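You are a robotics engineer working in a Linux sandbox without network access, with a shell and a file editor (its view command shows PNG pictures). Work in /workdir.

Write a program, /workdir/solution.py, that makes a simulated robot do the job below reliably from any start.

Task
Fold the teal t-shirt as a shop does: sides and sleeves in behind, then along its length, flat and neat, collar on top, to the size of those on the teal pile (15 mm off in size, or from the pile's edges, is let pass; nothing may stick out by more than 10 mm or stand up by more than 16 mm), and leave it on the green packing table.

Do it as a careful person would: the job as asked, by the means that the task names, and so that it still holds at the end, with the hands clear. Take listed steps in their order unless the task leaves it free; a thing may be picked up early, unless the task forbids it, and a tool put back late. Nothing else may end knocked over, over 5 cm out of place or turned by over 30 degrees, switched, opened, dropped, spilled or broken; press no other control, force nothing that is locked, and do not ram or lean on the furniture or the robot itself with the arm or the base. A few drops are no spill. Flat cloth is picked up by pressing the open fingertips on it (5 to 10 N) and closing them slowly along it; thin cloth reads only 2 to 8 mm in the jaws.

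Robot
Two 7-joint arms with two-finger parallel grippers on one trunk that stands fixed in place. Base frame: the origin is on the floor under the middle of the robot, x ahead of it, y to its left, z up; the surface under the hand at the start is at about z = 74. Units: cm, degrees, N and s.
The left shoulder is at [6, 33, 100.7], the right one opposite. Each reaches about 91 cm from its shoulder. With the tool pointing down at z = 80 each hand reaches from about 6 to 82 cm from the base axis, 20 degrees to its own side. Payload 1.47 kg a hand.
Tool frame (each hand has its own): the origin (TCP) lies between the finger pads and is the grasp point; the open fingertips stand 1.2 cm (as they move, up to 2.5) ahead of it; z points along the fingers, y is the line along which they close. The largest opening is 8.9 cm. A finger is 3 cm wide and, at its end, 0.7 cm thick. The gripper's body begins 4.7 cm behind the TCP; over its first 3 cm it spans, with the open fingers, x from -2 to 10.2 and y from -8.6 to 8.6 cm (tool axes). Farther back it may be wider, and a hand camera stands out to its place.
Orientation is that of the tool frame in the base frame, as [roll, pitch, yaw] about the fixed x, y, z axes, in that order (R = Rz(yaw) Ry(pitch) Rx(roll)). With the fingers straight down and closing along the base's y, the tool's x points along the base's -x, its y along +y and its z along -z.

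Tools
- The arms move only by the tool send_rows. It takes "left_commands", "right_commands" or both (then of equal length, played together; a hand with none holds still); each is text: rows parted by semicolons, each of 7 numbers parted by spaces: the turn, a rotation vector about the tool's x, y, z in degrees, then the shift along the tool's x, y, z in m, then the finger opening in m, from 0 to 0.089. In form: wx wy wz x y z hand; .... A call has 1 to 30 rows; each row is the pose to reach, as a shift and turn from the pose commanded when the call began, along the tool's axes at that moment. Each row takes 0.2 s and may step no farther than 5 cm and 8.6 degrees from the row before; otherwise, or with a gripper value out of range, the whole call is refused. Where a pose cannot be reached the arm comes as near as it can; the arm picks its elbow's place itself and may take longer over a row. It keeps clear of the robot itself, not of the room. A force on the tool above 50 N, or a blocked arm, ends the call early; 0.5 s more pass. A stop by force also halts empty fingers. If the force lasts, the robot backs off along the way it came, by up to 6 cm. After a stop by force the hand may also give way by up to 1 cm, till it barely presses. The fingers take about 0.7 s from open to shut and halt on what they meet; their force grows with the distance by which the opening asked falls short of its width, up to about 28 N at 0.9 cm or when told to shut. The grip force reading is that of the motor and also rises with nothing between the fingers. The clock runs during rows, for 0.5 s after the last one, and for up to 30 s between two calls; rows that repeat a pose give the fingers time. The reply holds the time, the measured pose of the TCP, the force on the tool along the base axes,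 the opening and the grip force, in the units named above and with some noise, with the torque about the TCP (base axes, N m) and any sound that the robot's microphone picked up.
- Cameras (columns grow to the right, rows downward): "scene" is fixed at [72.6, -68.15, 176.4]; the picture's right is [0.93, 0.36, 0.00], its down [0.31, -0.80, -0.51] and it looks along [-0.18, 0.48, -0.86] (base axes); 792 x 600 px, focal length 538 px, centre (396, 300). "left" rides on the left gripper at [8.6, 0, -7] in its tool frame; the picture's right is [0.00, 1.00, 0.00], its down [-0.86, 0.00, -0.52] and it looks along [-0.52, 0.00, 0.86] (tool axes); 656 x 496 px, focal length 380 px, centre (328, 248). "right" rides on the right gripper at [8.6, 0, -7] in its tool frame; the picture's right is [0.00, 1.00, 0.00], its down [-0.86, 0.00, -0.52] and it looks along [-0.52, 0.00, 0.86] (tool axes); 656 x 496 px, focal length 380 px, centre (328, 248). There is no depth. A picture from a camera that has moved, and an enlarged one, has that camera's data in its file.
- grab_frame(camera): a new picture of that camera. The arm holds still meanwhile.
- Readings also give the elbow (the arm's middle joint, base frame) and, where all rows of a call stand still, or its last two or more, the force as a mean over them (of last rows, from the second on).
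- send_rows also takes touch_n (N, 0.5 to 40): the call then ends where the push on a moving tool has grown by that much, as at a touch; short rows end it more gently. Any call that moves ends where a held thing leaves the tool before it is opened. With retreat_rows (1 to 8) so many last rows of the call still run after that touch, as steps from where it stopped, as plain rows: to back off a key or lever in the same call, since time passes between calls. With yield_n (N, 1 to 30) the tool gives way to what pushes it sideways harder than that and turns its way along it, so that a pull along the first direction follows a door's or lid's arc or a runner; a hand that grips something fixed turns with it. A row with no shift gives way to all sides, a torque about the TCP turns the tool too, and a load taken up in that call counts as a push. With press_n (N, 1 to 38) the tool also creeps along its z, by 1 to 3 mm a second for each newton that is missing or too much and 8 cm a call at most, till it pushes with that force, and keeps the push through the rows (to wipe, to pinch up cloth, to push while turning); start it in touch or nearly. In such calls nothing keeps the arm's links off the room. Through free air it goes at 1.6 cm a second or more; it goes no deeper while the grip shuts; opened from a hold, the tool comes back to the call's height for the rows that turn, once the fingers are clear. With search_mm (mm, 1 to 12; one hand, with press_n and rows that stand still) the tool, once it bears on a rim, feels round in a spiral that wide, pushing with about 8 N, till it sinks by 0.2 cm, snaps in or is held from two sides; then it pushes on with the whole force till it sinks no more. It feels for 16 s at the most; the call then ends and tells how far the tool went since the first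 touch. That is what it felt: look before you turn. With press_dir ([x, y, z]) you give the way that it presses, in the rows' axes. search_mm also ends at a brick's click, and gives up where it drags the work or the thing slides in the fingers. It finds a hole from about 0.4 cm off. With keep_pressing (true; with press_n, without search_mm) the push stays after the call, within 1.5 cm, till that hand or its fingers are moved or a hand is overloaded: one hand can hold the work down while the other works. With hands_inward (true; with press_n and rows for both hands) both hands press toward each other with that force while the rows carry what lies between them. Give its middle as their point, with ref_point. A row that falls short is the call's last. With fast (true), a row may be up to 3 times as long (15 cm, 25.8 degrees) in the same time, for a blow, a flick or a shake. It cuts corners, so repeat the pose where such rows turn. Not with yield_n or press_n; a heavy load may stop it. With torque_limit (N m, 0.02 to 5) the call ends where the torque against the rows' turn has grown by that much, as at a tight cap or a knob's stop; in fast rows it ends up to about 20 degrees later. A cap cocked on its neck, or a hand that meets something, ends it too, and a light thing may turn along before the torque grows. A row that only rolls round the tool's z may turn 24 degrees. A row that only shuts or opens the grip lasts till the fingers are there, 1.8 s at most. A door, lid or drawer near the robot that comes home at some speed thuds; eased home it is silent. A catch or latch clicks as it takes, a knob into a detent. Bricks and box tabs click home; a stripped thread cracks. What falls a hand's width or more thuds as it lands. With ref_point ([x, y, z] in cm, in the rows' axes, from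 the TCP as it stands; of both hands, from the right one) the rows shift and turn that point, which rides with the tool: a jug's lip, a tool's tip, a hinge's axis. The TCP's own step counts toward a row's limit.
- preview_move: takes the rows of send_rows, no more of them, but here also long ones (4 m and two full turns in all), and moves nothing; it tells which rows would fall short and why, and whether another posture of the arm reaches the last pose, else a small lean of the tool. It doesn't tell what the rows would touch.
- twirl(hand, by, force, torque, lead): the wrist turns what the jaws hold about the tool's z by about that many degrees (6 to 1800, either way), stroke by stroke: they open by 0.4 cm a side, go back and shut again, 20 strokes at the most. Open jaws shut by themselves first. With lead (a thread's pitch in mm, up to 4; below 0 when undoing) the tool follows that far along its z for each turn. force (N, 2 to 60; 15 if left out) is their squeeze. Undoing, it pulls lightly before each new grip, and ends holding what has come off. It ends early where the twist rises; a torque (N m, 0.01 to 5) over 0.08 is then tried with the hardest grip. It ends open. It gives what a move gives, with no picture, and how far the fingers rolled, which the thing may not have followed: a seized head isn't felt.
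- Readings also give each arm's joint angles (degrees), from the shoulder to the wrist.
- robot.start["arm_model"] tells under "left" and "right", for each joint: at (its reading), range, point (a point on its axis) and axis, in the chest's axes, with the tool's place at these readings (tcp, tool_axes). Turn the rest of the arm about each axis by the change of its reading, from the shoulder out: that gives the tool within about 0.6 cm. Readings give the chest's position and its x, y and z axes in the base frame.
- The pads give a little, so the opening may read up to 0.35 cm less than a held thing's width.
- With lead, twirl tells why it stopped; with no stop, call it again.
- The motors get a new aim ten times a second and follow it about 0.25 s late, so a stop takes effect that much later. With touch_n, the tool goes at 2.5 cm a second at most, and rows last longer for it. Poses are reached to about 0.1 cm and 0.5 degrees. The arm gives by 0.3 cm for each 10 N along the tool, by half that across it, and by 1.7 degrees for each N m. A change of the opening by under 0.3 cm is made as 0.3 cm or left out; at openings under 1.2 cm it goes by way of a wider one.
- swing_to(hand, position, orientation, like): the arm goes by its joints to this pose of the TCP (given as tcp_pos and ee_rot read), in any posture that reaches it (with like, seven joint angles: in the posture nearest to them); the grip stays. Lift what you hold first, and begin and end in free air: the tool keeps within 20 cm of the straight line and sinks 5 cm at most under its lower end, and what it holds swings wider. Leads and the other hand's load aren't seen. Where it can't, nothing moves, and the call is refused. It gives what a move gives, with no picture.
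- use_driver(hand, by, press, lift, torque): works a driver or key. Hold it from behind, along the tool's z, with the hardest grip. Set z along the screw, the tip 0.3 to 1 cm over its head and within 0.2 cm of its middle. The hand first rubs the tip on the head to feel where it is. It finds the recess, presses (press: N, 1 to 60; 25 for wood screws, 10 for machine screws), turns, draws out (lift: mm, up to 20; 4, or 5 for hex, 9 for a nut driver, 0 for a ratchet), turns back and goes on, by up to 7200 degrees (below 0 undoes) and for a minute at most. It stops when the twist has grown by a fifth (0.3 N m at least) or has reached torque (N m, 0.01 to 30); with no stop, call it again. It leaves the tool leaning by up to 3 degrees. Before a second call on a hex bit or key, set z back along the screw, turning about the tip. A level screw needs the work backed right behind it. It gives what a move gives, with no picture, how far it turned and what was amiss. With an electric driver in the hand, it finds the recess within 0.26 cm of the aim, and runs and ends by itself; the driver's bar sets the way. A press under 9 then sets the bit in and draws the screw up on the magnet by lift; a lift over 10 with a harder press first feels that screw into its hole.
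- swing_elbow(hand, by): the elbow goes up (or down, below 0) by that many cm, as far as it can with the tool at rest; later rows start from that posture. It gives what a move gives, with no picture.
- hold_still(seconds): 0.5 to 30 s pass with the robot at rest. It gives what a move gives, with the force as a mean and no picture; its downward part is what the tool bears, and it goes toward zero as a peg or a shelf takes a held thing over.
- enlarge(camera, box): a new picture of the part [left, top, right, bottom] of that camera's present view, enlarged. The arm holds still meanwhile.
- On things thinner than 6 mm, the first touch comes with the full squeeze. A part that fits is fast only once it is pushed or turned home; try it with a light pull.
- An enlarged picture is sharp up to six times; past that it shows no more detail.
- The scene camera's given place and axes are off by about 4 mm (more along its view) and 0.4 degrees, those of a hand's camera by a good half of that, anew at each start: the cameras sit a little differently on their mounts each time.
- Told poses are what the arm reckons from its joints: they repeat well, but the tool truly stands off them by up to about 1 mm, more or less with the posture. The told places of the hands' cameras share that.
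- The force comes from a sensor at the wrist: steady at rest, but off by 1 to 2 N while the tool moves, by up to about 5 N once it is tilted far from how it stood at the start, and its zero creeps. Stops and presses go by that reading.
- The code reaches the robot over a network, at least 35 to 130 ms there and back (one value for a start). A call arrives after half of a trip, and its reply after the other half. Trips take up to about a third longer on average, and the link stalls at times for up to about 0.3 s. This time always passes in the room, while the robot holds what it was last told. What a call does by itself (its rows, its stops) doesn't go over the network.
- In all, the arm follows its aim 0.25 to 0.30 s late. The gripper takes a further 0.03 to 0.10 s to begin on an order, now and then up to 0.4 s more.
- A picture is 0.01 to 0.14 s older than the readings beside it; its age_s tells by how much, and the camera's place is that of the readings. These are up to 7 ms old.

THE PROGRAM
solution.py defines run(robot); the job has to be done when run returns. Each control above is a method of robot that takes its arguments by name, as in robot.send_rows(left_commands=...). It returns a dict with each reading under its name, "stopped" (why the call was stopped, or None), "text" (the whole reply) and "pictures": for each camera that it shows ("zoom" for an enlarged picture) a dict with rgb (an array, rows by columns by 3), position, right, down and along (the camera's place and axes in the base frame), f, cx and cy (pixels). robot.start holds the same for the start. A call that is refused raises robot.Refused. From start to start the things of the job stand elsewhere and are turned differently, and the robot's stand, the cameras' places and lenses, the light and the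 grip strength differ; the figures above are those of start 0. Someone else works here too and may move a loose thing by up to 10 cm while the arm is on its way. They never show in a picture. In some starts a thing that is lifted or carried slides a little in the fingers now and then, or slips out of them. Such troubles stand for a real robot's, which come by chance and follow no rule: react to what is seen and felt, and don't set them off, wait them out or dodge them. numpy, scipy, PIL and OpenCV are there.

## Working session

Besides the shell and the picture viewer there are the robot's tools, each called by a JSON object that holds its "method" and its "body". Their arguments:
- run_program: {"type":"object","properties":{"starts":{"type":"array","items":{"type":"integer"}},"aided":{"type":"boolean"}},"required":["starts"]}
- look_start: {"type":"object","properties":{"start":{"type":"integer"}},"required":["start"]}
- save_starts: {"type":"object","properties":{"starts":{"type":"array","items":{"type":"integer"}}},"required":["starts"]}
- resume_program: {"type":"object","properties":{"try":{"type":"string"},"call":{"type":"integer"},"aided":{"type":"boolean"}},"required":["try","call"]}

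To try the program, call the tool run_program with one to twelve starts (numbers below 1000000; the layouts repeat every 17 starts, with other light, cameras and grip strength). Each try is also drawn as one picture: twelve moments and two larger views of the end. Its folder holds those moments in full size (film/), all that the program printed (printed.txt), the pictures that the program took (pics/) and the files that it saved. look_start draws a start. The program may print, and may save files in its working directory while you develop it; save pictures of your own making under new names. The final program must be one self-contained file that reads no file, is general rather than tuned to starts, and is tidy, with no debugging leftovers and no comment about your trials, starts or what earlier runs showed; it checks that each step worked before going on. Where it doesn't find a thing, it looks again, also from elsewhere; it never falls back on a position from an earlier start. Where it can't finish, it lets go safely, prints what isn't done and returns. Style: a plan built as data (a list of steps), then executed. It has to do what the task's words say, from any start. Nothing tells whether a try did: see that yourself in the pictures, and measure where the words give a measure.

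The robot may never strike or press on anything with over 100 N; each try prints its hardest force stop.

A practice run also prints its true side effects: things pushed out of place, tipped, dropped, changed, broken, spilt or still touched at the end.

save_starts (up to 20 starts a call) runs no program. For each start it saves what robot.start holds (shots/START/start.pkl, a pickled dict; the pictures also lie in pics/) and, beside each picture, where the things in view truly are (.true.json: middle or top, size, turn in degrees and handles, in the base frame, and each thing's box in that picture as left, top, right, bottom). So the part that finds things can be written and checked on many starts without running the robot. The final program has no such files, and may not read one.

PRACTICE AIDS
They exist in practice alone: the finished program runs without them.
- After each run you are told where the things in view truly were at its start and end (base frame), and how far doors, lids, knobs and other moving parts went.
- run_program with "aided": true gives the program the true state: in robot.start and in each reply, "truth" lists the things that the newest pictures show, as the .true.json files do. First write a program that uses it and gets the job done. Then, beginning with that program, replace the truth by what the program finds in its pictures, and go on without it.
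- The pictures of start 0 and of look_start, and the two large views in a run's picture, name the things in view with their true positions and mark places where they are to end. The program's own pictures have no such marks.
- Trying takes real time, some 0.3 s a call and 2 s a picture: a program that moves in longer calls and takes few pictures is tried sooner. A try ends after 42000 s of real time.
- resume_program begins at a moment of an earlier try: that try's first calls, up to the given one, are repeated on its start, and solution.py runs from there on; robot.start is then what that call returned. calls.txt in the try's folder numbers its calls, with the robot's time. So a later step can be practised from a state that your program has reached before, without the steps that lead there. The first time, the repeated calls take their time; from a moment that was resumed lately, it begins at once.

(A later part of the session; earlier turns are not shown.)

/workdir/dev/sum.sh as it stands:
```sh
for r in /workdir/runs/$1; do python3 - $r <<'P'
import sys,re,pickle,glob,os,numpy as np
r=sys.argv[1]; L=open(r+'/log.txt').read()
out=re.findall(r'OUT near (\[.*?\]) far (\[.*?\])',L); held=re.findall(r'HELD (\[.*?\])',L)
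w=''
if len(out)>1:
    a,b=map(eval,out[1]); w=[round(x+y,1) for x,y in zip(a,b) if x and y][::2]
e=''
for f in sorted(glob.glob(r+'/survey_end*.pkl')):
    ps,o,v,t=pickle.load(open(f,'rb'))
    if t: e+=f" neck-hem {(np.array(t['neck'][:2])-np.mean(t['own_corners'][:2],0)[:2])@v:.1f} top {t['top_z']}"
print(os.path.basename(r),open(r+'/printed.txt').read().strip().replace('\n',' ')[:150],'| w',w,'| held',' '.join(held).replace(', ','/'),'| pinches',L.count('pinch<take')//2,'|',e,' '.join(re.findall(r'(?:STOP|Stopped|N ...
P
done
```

{"method": "run_program", "body": {"starts": [3,6,7,10,14,0,5,4,8,12,15,16], "aided": true}}

```text
start 3: the program ran to its end; ended at 122 s after 79 calls; force stops 0; side effects: none; picture: runs/029_start3/film.png
truly, at the start (base frame, cm): green packing table top [57.4, 8.0, 74.0], turned 90.0 degrees; teal t-shirt middle [52.7, 13.5, 74.2], its own corners (two of the hem, then the upper outer ends) [[66.6, -7.9, 74.2], [36.5, -6.1, 74.3], [30.3, 25.0, 74.3], [76.3, 22.3, 74.3]], the middle of its top edge [53.8, 31.5, 74.2], 100% lying open; folded teal t-shirt middle [42.0, -23.2, 77.0], turned -92.0 degrees; folded teal t-shirt middle [42.5, -22.7, 75.0], turned -95.0 degrees; yellow polishing cloth middle [73.5, 55.2, 76.3], its own corners [[70.3, 56.4, 74.7], [71.2, 48.8, 74.1], [75.3, 59.2, 78.3], [78.0, 69.0, 73.7]], 22% lying open
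truly, at the end (base frame, cm): green packing table top [57.4, 8.0, 74.0], turned 90.0 degrees; teal t-shirt middle [41.8, 3.2, 75.0], its own corners (two of the hem, then the upper outer ends) [[46.5, -7.4, 75.1], [37.0, -6.8, 75.6], [45.6, 1.9, 75.3], [39.2, 3.9, 74.5]], the middle of its top edge [42.1, -5.3, 74.6], 32% lying open; folded teal t-shirt middle [42.0, -23.2, 77.0], turned -92.0 degrees; folded teal t-shirt middle [42.5, -22.7, 75.0], turned -95.0 degrees; white laundry tub middle [72.2, -31.5, 78.2], turned -91.0 degrees

start 6: the program ran to its end; ended at 118 s after 77 calls; force stops 0; side effects: none; picture: runs/029_start6/film.png
truly, at the start (base frame, cm): green packing table top [52.4, 8.0, 74.0], turned 90.0 degrees; teal t-shirt middle [47.7, 13.5, 74.2], its own corners (two of the hem, then the upper outer ends) [[63.6, -6.3, 74.2], [33.5, -7.6, 74.3], [24.2, 22.6, 74.3], [70.2, 24.6, 74.3]], the middle of its top edge [46.9, 31.5, 74.2], 100% lying open; folded teal t-shirt middle [39.7, -23.3, 77.0], turned -85.0 degrees; folded teal t-shirt middle [40.3, -22.7, 75.0], turned -88.0 degrees
truly, at the end (base frame, cm): green packing table top [52.4, 8.0, 74.0], turned 90.0 degrees; teal t-shirt middle [42.0, 3.3, 75.0], its own corners (two of the hem, then the upper outer ends) [[47.6, -7.1, 75.3], [36.2, -7.3, 75.5], [45.6, 2.7, 75.0], [39.2, 1.8, 74.5]], the middle of its top edge [42.3, -5.3, 74.6], 32% lying open; folded teal t-shirt middle [39.7, -23.3, 77.0], turned -85.0 degrees; folded teal t-shirt middle [40.3, -22.7, 75.0], turned -88.0 degrees; white laundry tub middle [68.3, -29.2, 78.2], turned -91.0 degrees

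start 7: the program ran to its end; ended at 119 s after 77 calls; force stops 0; side effects: none; picture: runs/029_start7/film.png
truly, at the start (base frame, cm): green packing table top [52.5, 8.0, 74.0], turned 90.0 degrees; teal t-shirt middle [47.7, 13.5, 74.2], its own corners (two of the hem, then the upper outer ends) [[62.6, -7.1, 74.2], [32.5, -6.9, 74.3], [24.7, 23.8, 74.3], [70.8, 23.4, 74.3]], the middle of its top edge [47.8, 31.5, 74.2], 100% lying open; folded teal t-shirt middle [33.8, -23.4, 77.0], turned -88.0 degrees; folded teal t-shirt middle [34.4, -22.9, 75.0], turned -90.0 degrees; white laundry tub middle [71.0, -24.7, 78.2], turned -90.0 degrees
truly, at the end (base frame, cm): green packing table top [52.5, 8.0, 74.0], turned 90.0 degrees; teal t-shirt middle [41.8, 3.3, 75.0], its own corners (two of the hem, then the upper outer ends) [[46.7, -7.1, 75.5], [37.7, -6.9, 75.2], [45.4, 2.8, 75.2], [39.6, 0.7, 74.6]], the middle of its top edge [41.7, -5.2, 74.6], 31% lying open; folded teal t-shirt middle [33.8, -23.4, 77.0], turned -88.0 degrees; folded teal t-shirt middle [34.4, -22.9, 75.0], turned -90.0 degrees; white laundry tub middle [71.0, -24.7, 78.2], turned -90.0 degrees

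start 10: the program ran to its end; ended at 121 s after 77 calls; force stops 0; side effects: none; picture: runs/029_start10/film.png
truly, at the start (base frame, cm): green packing table top [52.5, 8.0, 74.0], turned 90.0 degrees; teal t-shirt middle [47.7, 13.5, 74.2], its own corners (two of the hem, then the upper outer ends) [[64.4, -5.7, 74.2], [34.3, -8.2, 74.3], [23.9, 21.7, 74.3], [69.8, 25.5, 74.3]], the middle of its top edge [46.2, 31.4, 74.2], 100% lying open; folded teal t-shirt middle [37.0, -26.3, 77.0], turned -84.0 degrees; folded teal t-shirt middle [37.6, -25.5, 75.0], turned -86.0 degrees; white laundry tub middle [67.2, -28.2, 78.2], turned -82.0 degrees
truly, at the end (base frame, cm): green packing table top [52.5, 8.0, 74.0], turned 90.0 degrees; teal t-shirt middle [41.7, 2.8, 75.1], its own corners (two of the hem, then the upper outer ends) [[44.5, -7.5, 75.7], [37.4, -6.8, 75.6], [45.6, 1.8, 75.5], [37.2, 0.7, 75.0]], the middle of its top edge [42.2, -5.7, 74.6], 28% lying open; folded teal t-shirt middle [37.0, -26.3, 77.0], turned -84.0 degrees; folded teal t-shirt middle [37.6, -25.5, 75.0], turned -86.0 degrees; white laundry tub middle [67.2, -28.2, 78.2], turned -82.0 degrees

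start 14: the program ran to its end; ended at 115 s after 77 calls; force stops 0; side effects: none; picture: runs/029_start14/film.png
truly, at the start (base frame, cm): green packing table top [52.4, 8.0, 74.0], turned 90.0 degrees; teal t-shirt middle [47.7, 12.6, 74.2], its own corners (two of the hem, then the upper outer ends) [[33.8, 33.9, 74.2], [63.9, 32.1, 74.3], [70.1, 1.1, 74.3], [24.1, 3.8, 74.3]], the middle of its top edge [46.6, -5.4, 74.2], 100% lying open; folded teal t-shirt middle [33.9, -23.9, 77.0], turned -87.0 degrees; folded teal t-shirt middle [34.5, -23.4, 75.0], turned -90.0 degrees; white laundry tub middle [69.0, -31.4, 78.2], turned -95.0 degrees
truly, at the end (base frame, cm): green packing table top [52.4, 8.0, 74.0], turned 90.0 degrees; teal t-shirt middle [41.8, 20.9, 75.0], its own corners (two of the hem, then the upper outer ends) [[36.8, 31.6, 75.6], [45.8, 31.4, 75.3], [38.7, 21.9, 74.5], [44.2, 22.0, 75.0]], the middle of its top edge [41.5, 29.2, 74.6], 30% lying open; folded teal t-shirt middle [33.9, -23.9, 77.0], turned -87.0 degrees; folded teal t-shirt middle [34.5, -23.4, 75.0], turned -90.0 degrees; white laundry tub middle [69.0, -31.4, 78.2], turned -95.0 degrees

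start 0: the program ran to its end; ended at 117 s after 77 calls; force stops 0; side effects: none; picture: runs/029_start0/film.png
truly, at the start (base frame, cm): green packing table top [52.5, 8.0, 74.0], turned 90.0 degrees; teal t-shirt middle [47.7, 12.5, 74.2], its own corners (two of the hem, then the upper outer ends) [[34.4, 34.2, 74.2], [64.4, 31.7, 74.3], [69.8, 0.5, 74.3], [23.9, 4.4, 74.3]], the middle of its top edge [46.1, -5.4, 74.2], 100% lying open; folded teal t-shirt middle [37.1, -25.9, 77.0], turned -77.0 degrees; folded teal t-shirt middle [37.5, -25.0, 75.0], turned -80.0 degrees; yellow polishing cloth middle [68.5, 55.1, 76.3], its own corners [[65.3, 56.3, 74.7], [66.2, 48.7, 74.1], [70.3, 59.1, 78.3], [73.0, 68.9, 73.7]], 22% lying open
truly, at the end (base frame, cm): green packing table top [52.5, 8.0, 74.0], turned 90.0 degrees; teal t-shirt middle [41.4, 20.8, 75.0], its own corners (two of the hem, then the upper outer ends) [[37.0, 31.3, 75.7], [44.7, 31.0, 75.6], [37.9, 21.6, 74.5], [44.9, 22.3, 75.3]], the middle of its top edge [41.2, 29.4, 74.6], 29% lying open; folded teal t-shirt middle [37.1, -25.9, 77.0], turned -77.0 degrees; folded teal t-shirt middle [37.5, -25.0, 75.0], turned -80.0 degrees; white laundry tub middle [68.3, -32.9, 78.2], turned -95.0 degrees

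start 5: the program ran to its end; ended at 116 s after 77 calls; force stops 0; side effects: none; picture: runs/029_start5/film.png
truly, at the start (base frame, cm): green packing table top [52.4, 8.0, 74.0], turned 90.0 degrees; teal t-shirt middle [47.7, 13.5, 74.2], its own corners (two of the hem, then the upper outer ends) [[61.5, -7.9, 74.2], [31.5, -6.1, 74.3], [25.3, 25.0, 74.3], [71.3, 22.2, 74.3]], the middle of its top edge [48.8, 31.5, 74.2], 100% lying open; folded teal t-shirt middle [36.9, -24.3, 77.0], turned -83.0 degrees; folded teal t-shirt middle [37.4, -23.4, 75.0], turned -85.0 degrees; yellow polishing cloth middle [68.5, 55.1, 76.3], its own corners [[65.3, 56.4, 74.7], [66.2, 48.8, 74.1], [70.3, 59.1, 78.3], [73.0, 69.0, 73.7]], 22% lying open; white laundry tub middle [66.3, -25.9, 78.2], turned -84.0 degrees
truly, at the end (base frame, cm): green packing table top [52.4, 8.0, 74.0], turned 90.0 degrees; teal t-shirt middle [44.2, 2.3, 75.1], its own corners (two of the hem, then the upper outer ends) [[53.8, -8.2, 75.5], [43.8, -6.7, 74.9], [48.4, 2.6, 75.1], [39.5, 3.7, 75.0]], the middle of its top edge [47.3, -5.8, 74.6], 30% lying open; folded teal t-shirt middle [36.9, -24.3, 77.0], turned -83.0 degrees; folded teal t-shirt middle [37.4, -23.4, 75.0], turned -85.0 degrees; white laundry tub middle [66.3, -25.9, 78.2], turned -84.0 degrees

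start 4: the program ran to its end; ended at 117 s after 77 calls; force stops 0; side effects: none; picture: runs/029_start4/film.png
truly, at the start (base frame, cm): green packing table top [52.4, 8.0, 74.0], turned 90.0 degrees; teal t-shirt middle [47.7, 12.6, 74.2], its own corners (two of the hem, then the upper outer ends) [[33.2, 33.5, 74.2], [63.3, 32.6, 74.3], [70.4, 1.7, 74.3], [24.4, 3.1, 74.3]], the middle of its top edge [47.1, -5.5, 74.2], 100% lying open; folded teal t-shirt middle [35.7, -23.9, 77.0], turned -91.0 degrees; folded teal t-shirt middle [36.2, -23.4, 75.0], turned -94.0 degrees; yellow polishing cloth middle [68.5, 55.1, 76.3], its own corners [[65.3, 56.4, 74.7], [66.2, 48.8, 74.1], [70.3, 59.1, 78.3], [73.0, 69.0, 73.7]], 22% lying open; white laundry tub middle [66.5, -27.5, 78.2], turned -76.0 degrees
truly, at the end (base frame, cm): green packing table top [52.4, 8.0, 74.0], turned 90.0 degrees; teal t-shirt middle [41.4, 21.0, 75.1], its own corners (two of the hem, then the upper outer ends) [[37.4, 31.6, 75.6], [44.6, 30.8, 75.6], [36.8, 22.2, 74.9], [44.5, 21.9, 75.3]], the middle of its top edge [41.5, 29.7, 74.6], 28% lying open; folded teal t-shirt middle [35.7, -23.9, 77.0], turned -91.0 degrees; folded teal t-shirt middle [36.2, -23.4, 75.0], turned -94.0 degrees; white laundry tub middle [66.5, -27.5, 78.2], turned -76.0 degrees

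start 8: the program ran to its end; ended at 120 s after 77 calls; force stops 0; side effects: none; picture: runs/029_start8/film.png
truly, at the start (base frame, cm): green packing table top [52.4, 8.0, 74.0], turned 90.0 degrees; teal t-shirt middle [47.7, 12.6, 74.2], its own corners (two of the hem, then the upper outer ends) [[32.9, 33.2, 74.2], [63.0, 32.8, 74.3], [70.6, 2.1, 74.3], [24.5, 2.7, 74.3]], the middle of its top edge [47.5, -5.5, 74.2], 100% lying open; folded teal t-shirt middle [36.7, -23.5, 77.0], turned -104.0 degrees; white laundry tub middle [65.0, -31.7, 78.2], turned -87.0 degrees; yellow polishing cloth middle [68.5, 55.1, 76.3], its own corners [[65.3, 56.4, 74.7], [66.2, 48.8, 74.1], [70.3, 59.1, 78.3], [73.0, 69.0, 73.7]], 22% lying open
truly, at the end (base frame, cm): green packing table top [52.4, 8.0, 74.0], turned 90.0 degrees; teal t-shirt middle [41.2, 21.0, 75.0], its own corners (two of the hem, then the upper outer ends) [[36.4, 31.7, 75.6], [45.0, 31.2, 75.4], [37.3, 23.0, 74.5], [44.2, 22.0, 75.5]], the middle of its top edge [41.8, 28.4, 74.6], 29% lying open; folded teal t-shirt middle [36.7, -23.5, 77.0], turned -104.0 degrees; folded teal t-shirt middle [37.1, -23.1, 75.0], turned -106.0 degrees; white laundry tub middle [65.0, -31.7, 78.2], turned -87.0 degrees

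start 12: the program ran to its end; ended at 117 s after 77 calls; force stops 0; side effects: none; picture: runs/029_start12/film.png
truly, at the start (base frame, cm): green packing table top [52.5, 8.0, 74.0], turned 90.0 degrees; teal t-shirt middle [47.7, 13.5, 74.2], its own corners (two of the hem, then the upper outer ends) [[61.7, -7.8, 74.2], [31.6, -6.2, 74.3], [25.3, 24.8, 74.3], [71.3, 22.4, 74.3]], the middle of its top edge [48.7, 31.5, 74.2], 100% lying open; folded teal t-shirt middle [38.5, -24.0, 77.0], turned -80.0 degrees; folded teal t-shirt middle [38.9, -23.1, 75.0], turned -82.0 degrees; yellow polishing cloth middle [68.5, 55.1, 76.3], its own corners [[65.3, 56.3, 74.7], [66.2, 48.7, 74.1], [70.3, 59.1, 78.3], [73.0, 68.9, 73.7]], 22% lying open
truly, at the end (base frame, cm): green packing table top [52.5, 8.0, 74.0], turned 90.0 degrees; teal t-shirt middle [41.9, 2.7, 75.0], its own corners (two of the hem, then the upper outer ends) [[47.0, -7.0, 75.6], [36.6, -7.4, 75.2], [45.8, 2.3, 75.0], [38.9, 0.7, 74.5]], the middle of its top edge [42.4, -5.8, 74.6], 32% lying open; folded teal t-shirt middle [38.5, -24.0, 77.0], turned -80.0 degrees; folded teal t-shirt middle [38.9, -23.1, 75.0], turned -82.0 degrees; white laundry tub middle [67.8, -34.8, 78.2], turned -90.0 degrees

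start 15: the program ran to its end; ended at 117 s after 77 calls; force stops 0; side effects: none; picture: runs/029_start15/film.png
truly, at the start (base frame, cm): green packing table top [52.4, 8.0, 74.0], turned 90.0 degrees; teal t-shirt middle [47.7, 12.6, 74.2], its own corners (two of the hem, then the upper outer ends) [[33.7, 33.8, 74.2], [63.8, 32.2, 74.3], [70.2, 1.3, 74.3], [24.2, 3.6, 74.3]], the middle of its top edge [46.8, -5.4, 74.2], 100% lying open; folded teal t-shirt middle [32.9, -25.6, 77.0], turned -88.0 degrees; folded teal t-shirt middle [33.5, -25.1, 75.0], turned -91.0 degrees; white laundry tub middle [65.7, -27.4, 78.2], turned -88.0 degrees; yellow polishing cloth middle [68.5, 55.1, 76.3], its own corners [[65.3, 56.4, 74.7], [66.2, 48.8, 74.1], [70.3, 59.1, 78.3], [73.0, 69.0, 73.7]], 22% lying open
truly, at the end (base frame, cm): green packing table top [52.4, 8.0, 74.0], turned 90.0 degrees; teal t-shirt middle [41.9, 20.8, 75.0], its own corners (two of the hem, then the upper outer ends) [[37.4, 31.1, 75.7], [46.1, 30.7, 75.3], [38.7, 22.0, 74.5], [45.6, 21.9, 75.2]], the middle of its top edge [41.5, 29.4, 74.6], 30% lying open; folded teal t-shirt middle [32.9, -25.6, 77.0], turned -88.0 degrees; folded teal t-shirt middle [33.5, -25.1, 75.0], turned -91.0 degrees; white laundry tub middle [65.7, -27.4, 78.2], turned -88.0 degrees

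start 16: the program ran to its end; ended at 109 s after 77 calls; force stops 0; side effects: none; picture: runs/029_start16/film.png
truly, at the start (base frame, cm): green packing table top [52.4, 8.0, 74.0], turned 90.0 degrees; teal t-shirt middle [47.7, 13.5, 74.2], its own corners (two of the hem, then the upper outer ends) [[61.0, -8.2, 74.2], [31.0, -5.7, 74.3], [25.6, 25.5, 74.3], [71.5, 21.7, 74.3]], the middle of its top edge [49.2, 31.4, 74.2], 100% lying open; yellow polishing cloth middle [68.5, 55.1, 76.3], its own corners [[65.3, 56.4, 74.7], [66.2, 48.8, 74.1], [70.3, 59.1, 78.3], [73.0, 69.0, 73.7]], 22% lying open; folded teal t-shirt middle [37.2, -23.3, 77.0], turned -94.0 degrees; folded teal t-shirt middle [37.8, -22.8, 75.0], turned -97.0 degrees; white laundry tub middle [68.4, -26.9, 78.2], turned -98.0 degrees
truly, at the end (base frame, cm): green packing table top [52.4, 8.0, 74.0], turned 90.0 degrees; teal t-shirt middle [42.0, 2.3, 75.0], its own corners (two of the hem, then the upper outer ends) [[48.0, -7.1, 75.2], [36.7, -7.8, 75.4], [46.2, 1.7, 75.3], [39.1, 0.4, 74.6]], the middle of its top edge [42.4, -6.2, 74.6], 31% lying open; folded teal t-shirt middle [37.2, -23.3, 77.0], turned -94.0 degrees; folded teal t-shirt middle [37.8, -22.8, 75.0], turned -97.0 degrees; white laundry tub middle [68.4, -26.9, 78.2], turned -98.0 degrees
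```

```bash
cd /workdir; bash dev/sum.sh '029_*'; python3 dev/show.py strip '029_*'; python3 dev/show.py end '029_*' -h
```

```text
029_start0  | w [17.7, 17.8, 17.9, 17.8, 17.4] | held [0.33/0.51] [0.39/0.33] [0.51/0.63] | pinches 3 |  neck-hem 1.7 top 77.0 
029_start10  | w [16.8, 17.5, 17.1, 17.2, 16.8] | held [0.34/0.3] [0.49/0.27] [0.61/0.57] | pinches 3 |  neck-hem 1.1 top 77.0 
029_start12  | w [18.3, 18.5, 18.4, 18.4, 18.4] | held [0.35/0.4] [0.35/0.4] [0.64/0.56] | pinches 3 |  neck-hem 1.4 top 76.7 
029_start14  | w [17.5, 17.8, 18.2, 18.6, 18.6] | held [0.45/0.35] [0.35/0.4] [0.53/0.68] | pinches 3 |  neck-hem 2.3 top 77.2 
029_start15  | w [17.6, 18.0, 18.2, 18.2, 18.0] | held [0.36/0.36] [0.4/0.32] [0.6/0.68] | pinches 3 |  neck-hem 1.5 top 76.9 
029_start16  | w [18.4, 18.5, 18.4, 18.4, 18.1] | held [0.49/0.49] [0.43/0.49] [0.63/0.59] | pinches 3 |  neck-hem 1.3 top 77.4 
029_start3  | w [17.5, 18.0, 18.1, 17.7, 17.3] | held [0.36/0.39] [0.36/0.39] [0.59/0.64] | pinches 3 |  neck-hem 1.8 top 76.7 
029_start4  | w [17.3, 17.7, 17.7, 17.9, 17.8] | held [0.37/0.32] [0.37/0.37] [0.48/0.69] | pinches 3 |  neck-hem 1.5 top 77.4 
029_start5  | w [17.3, 18.1, 18.0, 17.4, 16.7] | held [0.33/0.4] [0.4/0.4] [0.59/0.4] | pinches 3 |  neck-hem 1.8 top 77.0 
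029_start6  | w [18.6, 18.9, 18.6, 18.4, 18.3] | held [0.35/0.49] [0.49/0.23] [0.72/0.49] | pinches 3 |  neck-hem 1.9 top 77.2 
029_start7  | w [17.6, 18.5, 18.7, 18.6, 18.8] | held [0.41/0.36] [0.48/0.41] [0.71/0.53] | pinches 3 |  neck-hem 1.8 top 76.9 
029_start8  | w [17.8, 18.1, 18.0, 18.1, 17.8] | held [0.35/0.45] [0.38/0.35] [0.63/0.59] | pinches 3 |  neck-hem 3.0 top 76.9 
```

View /workdir/pics/strip.png

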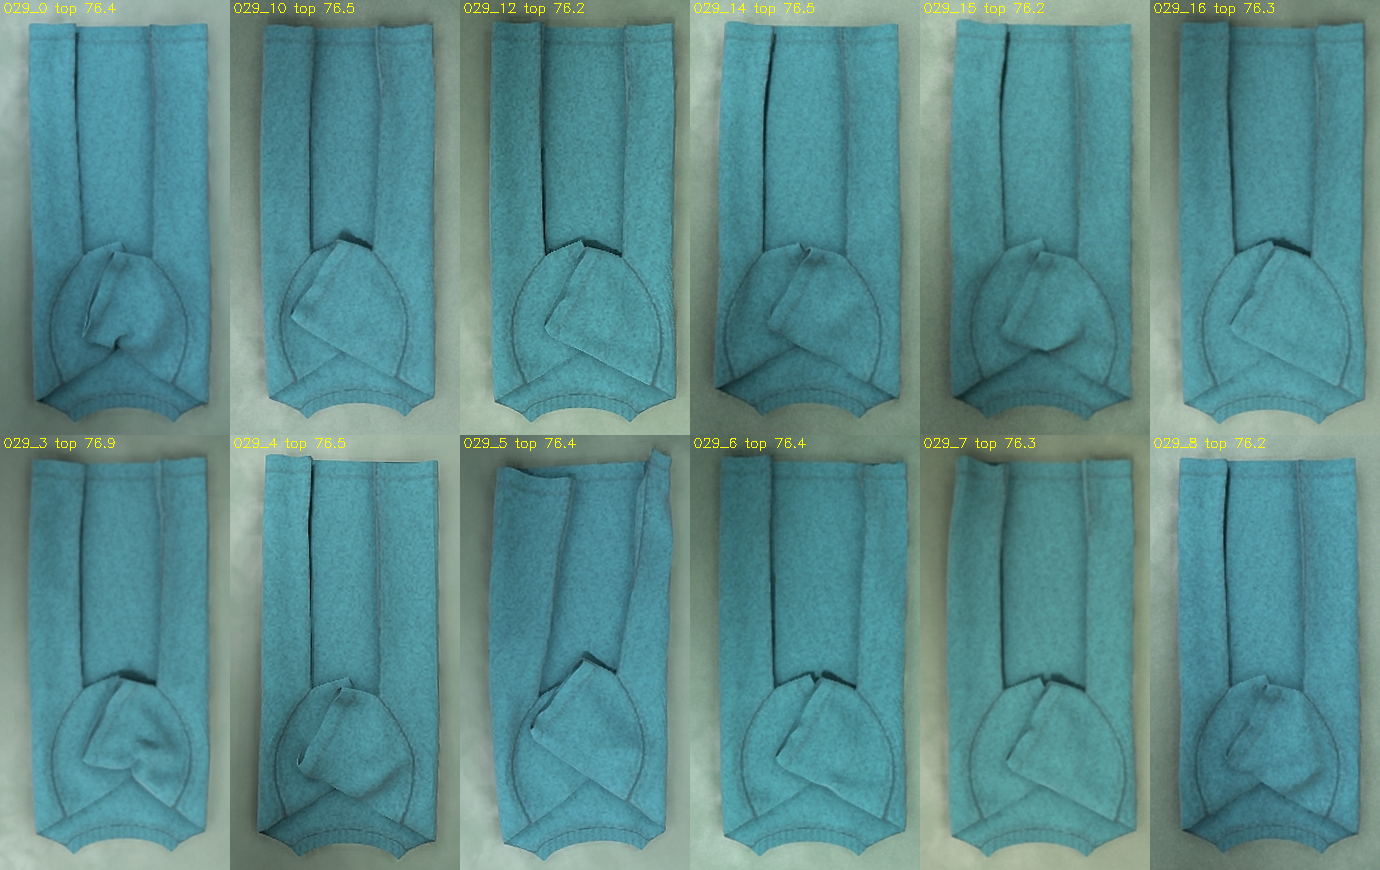

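View /workdir/pics/end.png

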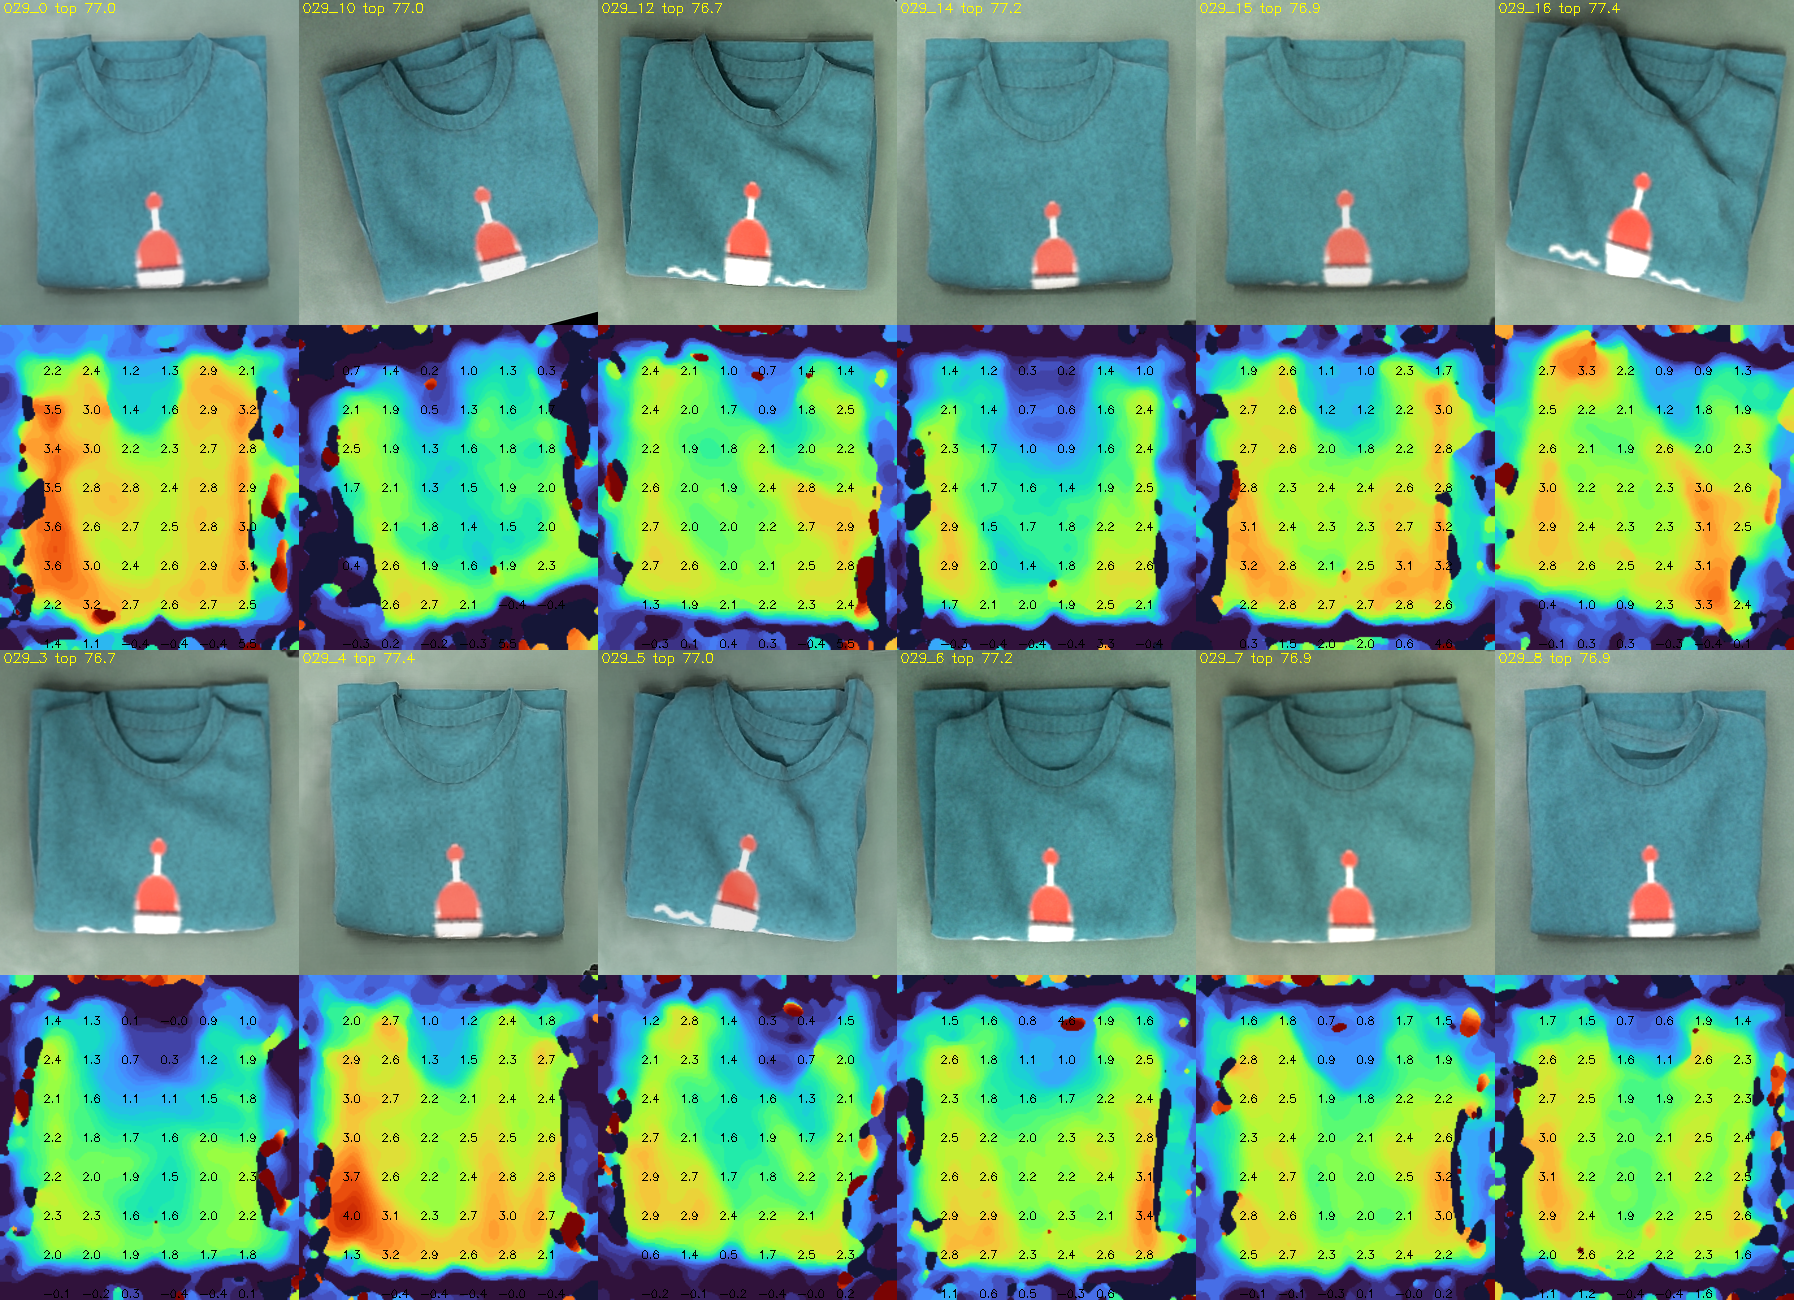

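```bash
cd /workdir; python3 dev/show.py pre '029_*'; cat runs/029_start5/log.txt | cut -c1-230 | sed -n 1,130p
```

```text
layout 5
#1 go<view t=1.8 real=2 
     r [37.99, -29.0, 102.0] [-180, -22, 90] F [-0.1, -0.1, -0.1] gap 8.89 gf 0.1 q [18, -33, -21, 139, 11, 73, -93]
#2 view<search t=3.0 real=3 
     r [38.0, -28.98, 102.04] [-180, -22, 90] F [-0.2, 0.0, 0.0] gap 8.89 gf 0.0 q [18, -33, -21, 138, 11, 73, -93]
#3 grab_frame right ['view', 'search']
#4 view<measure_pile t=4.5 real=5 
     r [33.32, -31.58, 101.94] [180, -22, 90] F [0.0, -0.1, 0.3] gap 8.89 gf 0.0 q [14, -43, -22, 144, 8, 77, -94]
#5 grab_frame right ['view', 'measure_pile']
#6 view<measure_pile t=6.0 real=7 
     r [41.33, -31.54, 101.95] [-180, -22, 90] F [-0.3, -0.1, 0.1] gap 8.89 gf 0.0 q [19, -25, -26, 132, 12, 73, -98]
#7 grab_frame right ['view', 'measure_pile']
#8 view<measure_pile t=7.2 real=9 
     r [37.34, -31.54, 101.95] [180, -22, 90] F [-0.1, 0.3, 0.1] gap 8.89 gf 0.1 q [17, -34, -24, 139, 9, 74, -96]
#9 grab_frame right ['view', 'measure_pile']
Those on the pile measure 17.5 x 18.9 cm.
#10 go<view t=10.7 real=13 
     l [48.01, 8.93, 116.99] [-180, -22, 90] F [0.3, 0.1, -1.1] gap 8.89 gf 0.0 q [57, 20, -25, 60, -11, 114, 118]
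#11 view<search t=11.9 real=14 
     l [47.98, 9.01, 117.06] [180, -22, 90] F [0.4, 0.1, -0.8] gap 8.89 gf 0.1 q [57, 19, -25, 60, -11, 113, 119]
#12 grab_frame left ['view', 'search']
TRUTH {'top_z': 74.8, 'own_corners': [[61.5, -7.9, 74.2], [31.5, -6.1, 74.3], [25.3, 25.0, 74.3], [71.3, 22.2, 74.3]], 'neck': [48.8, 31.5, 74.2], 'corners': [[31.5, -6.1, 74.3], [61.5, -7.9, 74.2], [71.3, 22.2, 74.3], [25.3, 25.0
#13 hover<take t=15.2 real=19 
     l [26.96, 22.98, 86.37] [-180, 0, 118] F [0.3, -0.1, 0.1] gap 2.97 gf 0.1 q [48, -47, -26, 170, -23, 56, 161]
     r [33.15, -4.15, 86.43] [-180, 0, 87] F [0.3, -0.4, 0.2] gap 2.97 gf 0.1 q [28, -5, 18, 141, 2, 44, -42]
#14 grab_frame left ['take', 'fold_near_side']
  shift [0.13 0.17] edge [25.3 22. ]
#15 grab_frame right ['take', 'fold_near_side']
  shift [-0.17 -0.31] edge [31.7 -4. ]
#16 pinch<take t=17.6 real=53 
     l [27.12, 23.02, 76.8] [180, 0, 118] F [0.2, 0.1, 1.9] gap 2.97 gf 0.1 q [49, -21, -34, 176, -28, 25, 162]
     r [32.96, -4.38, 76.73] [-180, 0, 87] F [-0.1, -0.9, 1.3] gap 2.99 gf 0.0 q [28, 10, 17, 145, -6, 26, -36]
#17 pinch<take t=20.6 real=153 
     l [28.22, 23.62, 76.72] [-180, 0, 118] F [-1.3, -0.5, 6.5] gap 0.4 gf 28.1 q [50, -19, -35, 174, -27, 24, 159]
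     r [34.34, -4.33, 76.67] [180, 0, 87] F [-1.5, -0.9, 7.0] gap 0.4 gf 27.9 q [28, 11, 16, 143, -8, 26, -36]
#18 take<fold_near_side t=21.5 real=206 
     l [28.24, 23.72, 77.57] [-180, 0, 118] F [0.2, 0.0, -0.1] gap 0.35 gf 27.8 q [48, -22, -34, 174, -28, 28, 159]
     r [34.18, -4.57, 77.42] [-180, 0, 87] F [0.1, -0.2, 0.2] gap 0.4 gf 27.9 q [27, 9, 17, 143, -5, 28, -38]
#19 carry<fold_near_side t=22.9 real=310 
     l [22.5, 22.86, 77.79] [-160, 0, 121] F [0.3, 0.2, 0.1] gap 0.35 gf 27.6 q [57, -28, -50, 174, -10, 41, 144]
     r [30.24, -5.22, 77.83] [-160, 0, 90] F [0.1, -0.2, 0.0] gap 0.35 gf 28.0 q [21, 12, 22, 137, 12, 47, -57]
#20 carry<fold t=26.3 real=554 
     l [41.38, 22.58, 77.9] [180, 0, 58] F [-0.3, 0.0, 0.4] gap 0.33 gf 27.9 q [78, 7, -60, 150, 12, 27, 66]
     r [35.38, -5.28, 77.88] [-170, 0, 90] F [0.1, -0.2, 0.0] gap 0.4 gf 27.8 q [22, 13, 19, 136, 3, 40, -52]
#21 grab_frame left ['_rl2', 'fold']
#22 grab_frame right ['_rl2', 'fold']
HELD [0.33, 0.4] neck [41.3, 31.3, 74.2] mid [43.8, 13.5, 74.4]
#23 release<_rl2 t=28.9 real=613 
     l [45.71, 20.01, 82.13] [180, 0, 59] F [0.1, 0.1, 0.1] gap 3.04 gf 0.1 q [77, 8, -58, 139, 12, 38, 68]
     r [40.5, -5.33, 80.91] [-170, 0, 90] F [0.0, -0.3, -0.1] gap 2.99 gf 0.1 q [19, 15, 18, 126, 2, 48, -55]
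#24 rise<park_right t=30.2 real=638 
     l [45.74, 20.09, 92.01] [180, 0, 59] F [0.3, 0.1, 0.0] gap 3.04 gf 0.1 q [79, -13, -59, 132, -13, 55, 87]
     r [40.49, -5.31, 92.0] [-170, 0, 90] F [0.0, -0.3, 0.1] gap 2.99 gf 0.0 q [18, 4, 18, 119, 5, 65, -56]
#25 go<park_right t=31.7 real=639 
     r [39.96, -25.04, 100.01] [-180, 0, 90] F [0.3, -0.2, 0.0] gap 2.99 gf 0.1 q [37, -26, -20, 135, -9, 70, -68]
#26 go<view t=33.7 real=641 
     l [45.5, 9.83, 117.04] [-180, -22, 90] F [0.4, 0.3, -0.8] gap 3.04 gf 0.1 q [60, 13, -24, 69, -14, 112, 122]
#27 view<search t=34.9 real=643 
     l [45.53, 9.88, 116.99] [-180, -22, 90] F [0.4, 0.4, -0.7] gap 8.89 gf 0.1 q [60, 13, -25, 69, -13, 112, 122]
#28 grab_frame left ['view', 'search']
OUT near [5.2, 5.9, 6.9, 7.6, 8.4, 8.9, 9.3, 9.5, 9.6] far [15.8, 15.6, 15.4, 15.2, 15.0, 20.6, 23.2, 19.7, 13.5] v [-0.8 39.6] area 940
TRUTH {'top_z': 76.3, 'own_corners': [[57.6, -6.8, 74.2], [44.1, -5.5, 75.7], [45.1, 23.0, 74.9], [64.3, 24.0, 74.2]], 'neck': [41.0, 30.9, 74.2], 'corners': [[32.3, 29.6, 74.6], [37.1, -7.6, 74.3], [57.6, -6.8, 74.2], [64.3, 24.0
#29 hover<take t=38.2 real=646 
     l [62.36, 21.92, 86.44] [180, 0, 61] F [0.2, 0.2, 0.2] gap 2.99 gf 0.0 q [31, 27, -23, 100, 13, 54, 64]
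     r [55.6, -4.68, 86.3] [180, 0, 97] F [0.1, -0.3, 0.0] gap 2.99 gf 0.1 q [42, 26, -14, 101, 7, 54, -72]
#30 grab_frame left ['take', 'fold_far_side']
  shift [0.29 0.03] edge [63.8 21.2]
#31 grab_frame right ['take', 'fold_far_side']
  shift [ 0.18 -0.56] edge [57.1 -4.5]
#32 pinch<take t=40.5 real=677 
     l [62.45, 22.18, 76.78] [180, 0, 61] F [0.1, -0.5, 1.7] gap 2.99 gf 0.4 q [28, 37, -20, 102, 17, 44, 60]
     r [55.8, -5.29, 76.83] [-180, 0, 97] F [0.4, -0.1, 0.3] gap 2.99 gf 0.1 q [41, 35, -13, 104, 11, 43, -75]
#33 pinch<take t=42.9 real=742 
     l [61.62, 22.69, 76.74] [180, 0, 61] F [2.1, -0.9, 5.4] gap 0.44 gf 17.5 q [29, 36, -20, 105, 17, 42, 61]
     r [54.91, -5.33, 76.69] [180, 0, 97] F [2.4, -0.9, 6.2] gap 0.44 gf 9.9 q [41, 34, -13, 107, 11, 40, -75]
#34 take<fold_far_side t=44.1 real=776 
     l [61.03, 22.8, 77.35] [-180, 0, 61] F [0.3, 0.0, 0.0] gap 0.44 gf 17.3 q [29, 34, -20, 106, 16, 43, 60]
     r [54.19, -5.47, 77.3] [-179, 0, 98] F [0.4, 0.0, -0.1] gap 0.4 gf 9.3 q [41, 32, -13, 107, 10, 42, -75]
#35 carry<fold t=47.7 real=882 
     l [40.99, 20.29, 78.38] [-180, 0, 134] F [0.4, 0.0, 0.2] gap 0.4 gf 27.9 q [52, 4, -32, 149, 5, 28, 150]
     r [53.21, -5.54, 77.88] [170, 0, 97] F [-0.1, 0.0, 0.2] gap 0.4 gf 9.2 q [47, 26, -16, 120, 6, 25, -69]
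#36 grab_frame left ['_rl2', 'fold']
#37 grab_frame right ['_rl2', 'fold']
HELD [0.4, 0.4] neck [41.8, 30.8, 74.2] mid [42.9, 12.8, 74.7]
#38 release<_rl2 t=51.0 real=956 
     l [37.4, 16.85, 82.49] [180, 0, 134] F [0.3, 0.3, 0.1] gap 2.97 gf 0.1 q [55, -8, -28, 152, -7, 36, 166]
     r [48.14, -6.17, 80.92] [170, 0, 97] F [0.0, -0.3, -0.1] gap 2.99 gf 0.1 q [52, 16, -18, 130, 0, 26, -63]
#39 rise<park_right t=52.2 real=957 
     l [37.35, 16.86, 92.01] [180, 0, 134] F [0.3, -0.1, -0.1] gap 2.97 gf 0.0 q [55, -22, -26, 144, -12, 56, 171]
     r [48.13, -6.22, 91.99] [170, 0, 97] F [0.2, -0.1, -0.3] gap 2.99 gf 0.0 q [52, 3, -19, 125, -5, 44, -60]
#40 go<park_right t=53.7 real=959 
     r [40.04, -24.97, 99.98] [180, 0, 90] F [0.1, -0.4, -0.5] gap 2.99 gf 0.1 q [37, -26, -20, 135, -9, 70, -68]
#41 go<view t=55.5 real=961 
     l [37.98, 9.38, 111.99] [180, -22, 90] F [0.8, 0.5, -0.8] gap 2.97 gf 0.1 q [36, -2, 10, 94, -15, 104, 134]
#42 view<_survey t=56.6 real=963 
     l [37.86, 9.4, 112.02] [180, -22, 90] F [0.4, 0.0, -0.8] gap 8.89 gf 0.1 q [36, -2, 10, 94, -15, 104, 135]
#43 grab_frame left ['view', '_survey']
#44 view<_survey t=58.1 real=964 
     l [45.97, 9.4, 111.89] [-180, -22, 90] F [0.7, 0.3, -0.8] gap 8.89 gf 0.2 q [33, 10, 8, 80, -18, 105, 129]
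#45 grab_frame left ['view', '_survey']
TRUTH strip {'top_z': 76.4, 'own_corners': [[52.5, -7.5, 75.8], [44.3, -5.5, 75.7], [45.5, 22.4, 75.3], [37.3, 19.5, 75.3]], 'neck': [41.9, 30.8, 74.2], 'corners': [[33.1, 29.8, 74.6], [37.2, -7.6, 74.4], [54.4, -6.6, 74.2], [48.7
#46 view<search t=59.6 real=966 
     l [42.32, 9.36, 117.01] [-180, -22, 90] F [0.5, 0.1, -0.6] gap 8.89 gf 0.0 q [35, 7, 9, 75, -18, 113, 129]
#47 grab_frame left ['view', 'search']
OUT near [7.9, 8.2, 8.5, 8.7, 8.8, 8.5, 8.2, 8.0, 7.7] far [9.4, 9.6, 9.6, 9.4, 9.2, 9.2, 9.2, 9.1, 9.0] v [-1.1 40. ] area 675
TRUTH {'top_z': 76.4, 'own_corners': [[52.5, -7.5, 75.8], [44.3, -5.5, 75.7], [45.5, 22.4, 75.3], [37.3, 19.5, 75.3]], 'neck': [41.9, 30.8, 74.2], 'corners': [[33.1, 29.8, 74.6], [37.2, -7.6, 74.4], [54.4, -6.6, 74.2], [48.7, 30.9
#48 go<fold_length t=62.4 real=970 
     l [53.05, 26.16, 94.02] [180, 0, 0] F [0.2, 0.0, 0.2] gap 8.89 gf 0.1 q [-68, 54, 98, 114, -53, 82, 46]
#49 fold_length<run t=66.1 real=973 
     r [30.52, 24.78, 92.06] [180, 0, 180] F [0.3, -0.6, 0.0] gap 4.2 gf 0.0 q [64, 33, 4, 78, -2, 68, -112]
#50 hover<take t=68.1 real=975 
     l [48.79, 28.34, 86.23] [-180, 0, 7] F [0.3, 0.2, -0.1] gap 4.07 gf 0.0 q [-77, 56, 95, 129, -60, 72, 56]
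     r [33.28, 26.81, 86.36] [180, 0, -172] F [0.1, -0.2, -0.1] gap 4.2 gf 0.2 q [62, 43, 5, 72, -4, 65, -120]
#51 grab_frame left ['take', 'fold_length']
  shift [0.03 0.03] edge [48.4 31.4]
#52 grab_frame right ['take', 'fold_length']
  shift [0.34 0.  ] edge [32.9 30. ]
#53 pinch<take t=70.2 real=1006 
     l [48.74, 28.51, 76.88] [174, 0, 8] F [0.0, -0.3, 2.0] gap 4.07 gf 0.0 q [-75, 63, 80, 132, -72, 60, 58]
     r [33.52, 27.12, 76.93] [-174, 0, -172] F [0.0, -0.7, 3.5] gap 3.92 gf 0.8 q [64, 56, 4, 65, -6, 64, -118]
#54 pinch<take t=72.6 real=1096 
     l [49.13, 26.68, 76.93] [174, 0, 8] F [-0.5, 2.4, 7.4] gap 0.68 gf 11.8 q [-72, 62, 80, 131, -71, 60, 60]
     r [33.89, 25.34, 76.78] [-174, 0, -172] F [0.3, 1.3, 6.6] gap 0.4 gf 27.6 q [63, 52, 4, 72, -7, 61, -119]
#55 take<fold_length t=74.3 real=1160 
     l [48.9, 26.49, 77.81] [-180, 0, 7] F [0.1, 0.1, 0.6] gap 0.59 gf 9.7 q [-68, 59, 81, 130, -70, 64, 62]
     r [33.85, 24.83, 77.76] [-179, 0, -173] F [0.4, -0.5, 0.1] gap 0.4 gf 28.0 q [60, 47, 5, 80, -5, 54, -120]
#56 carry<fold t=79.3 real=1345 
     l [52.27, 1.71, 78.8] [180, 0, 8] F [-0.3, 0.5, 0.7] gap 0.59 gf 10.0 q [-21, 62, 72, 102, -64, 68, 79]
     r [37.16, -0.74, 78.56] [-180, 0, -173] F [1.2, 0.2, 0.9] gap 0.4 gf 28.1 q [42, 14, 4, 133, -2, 33, -140]
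#57 grab_frame left ['_rl2', 'fold']
```

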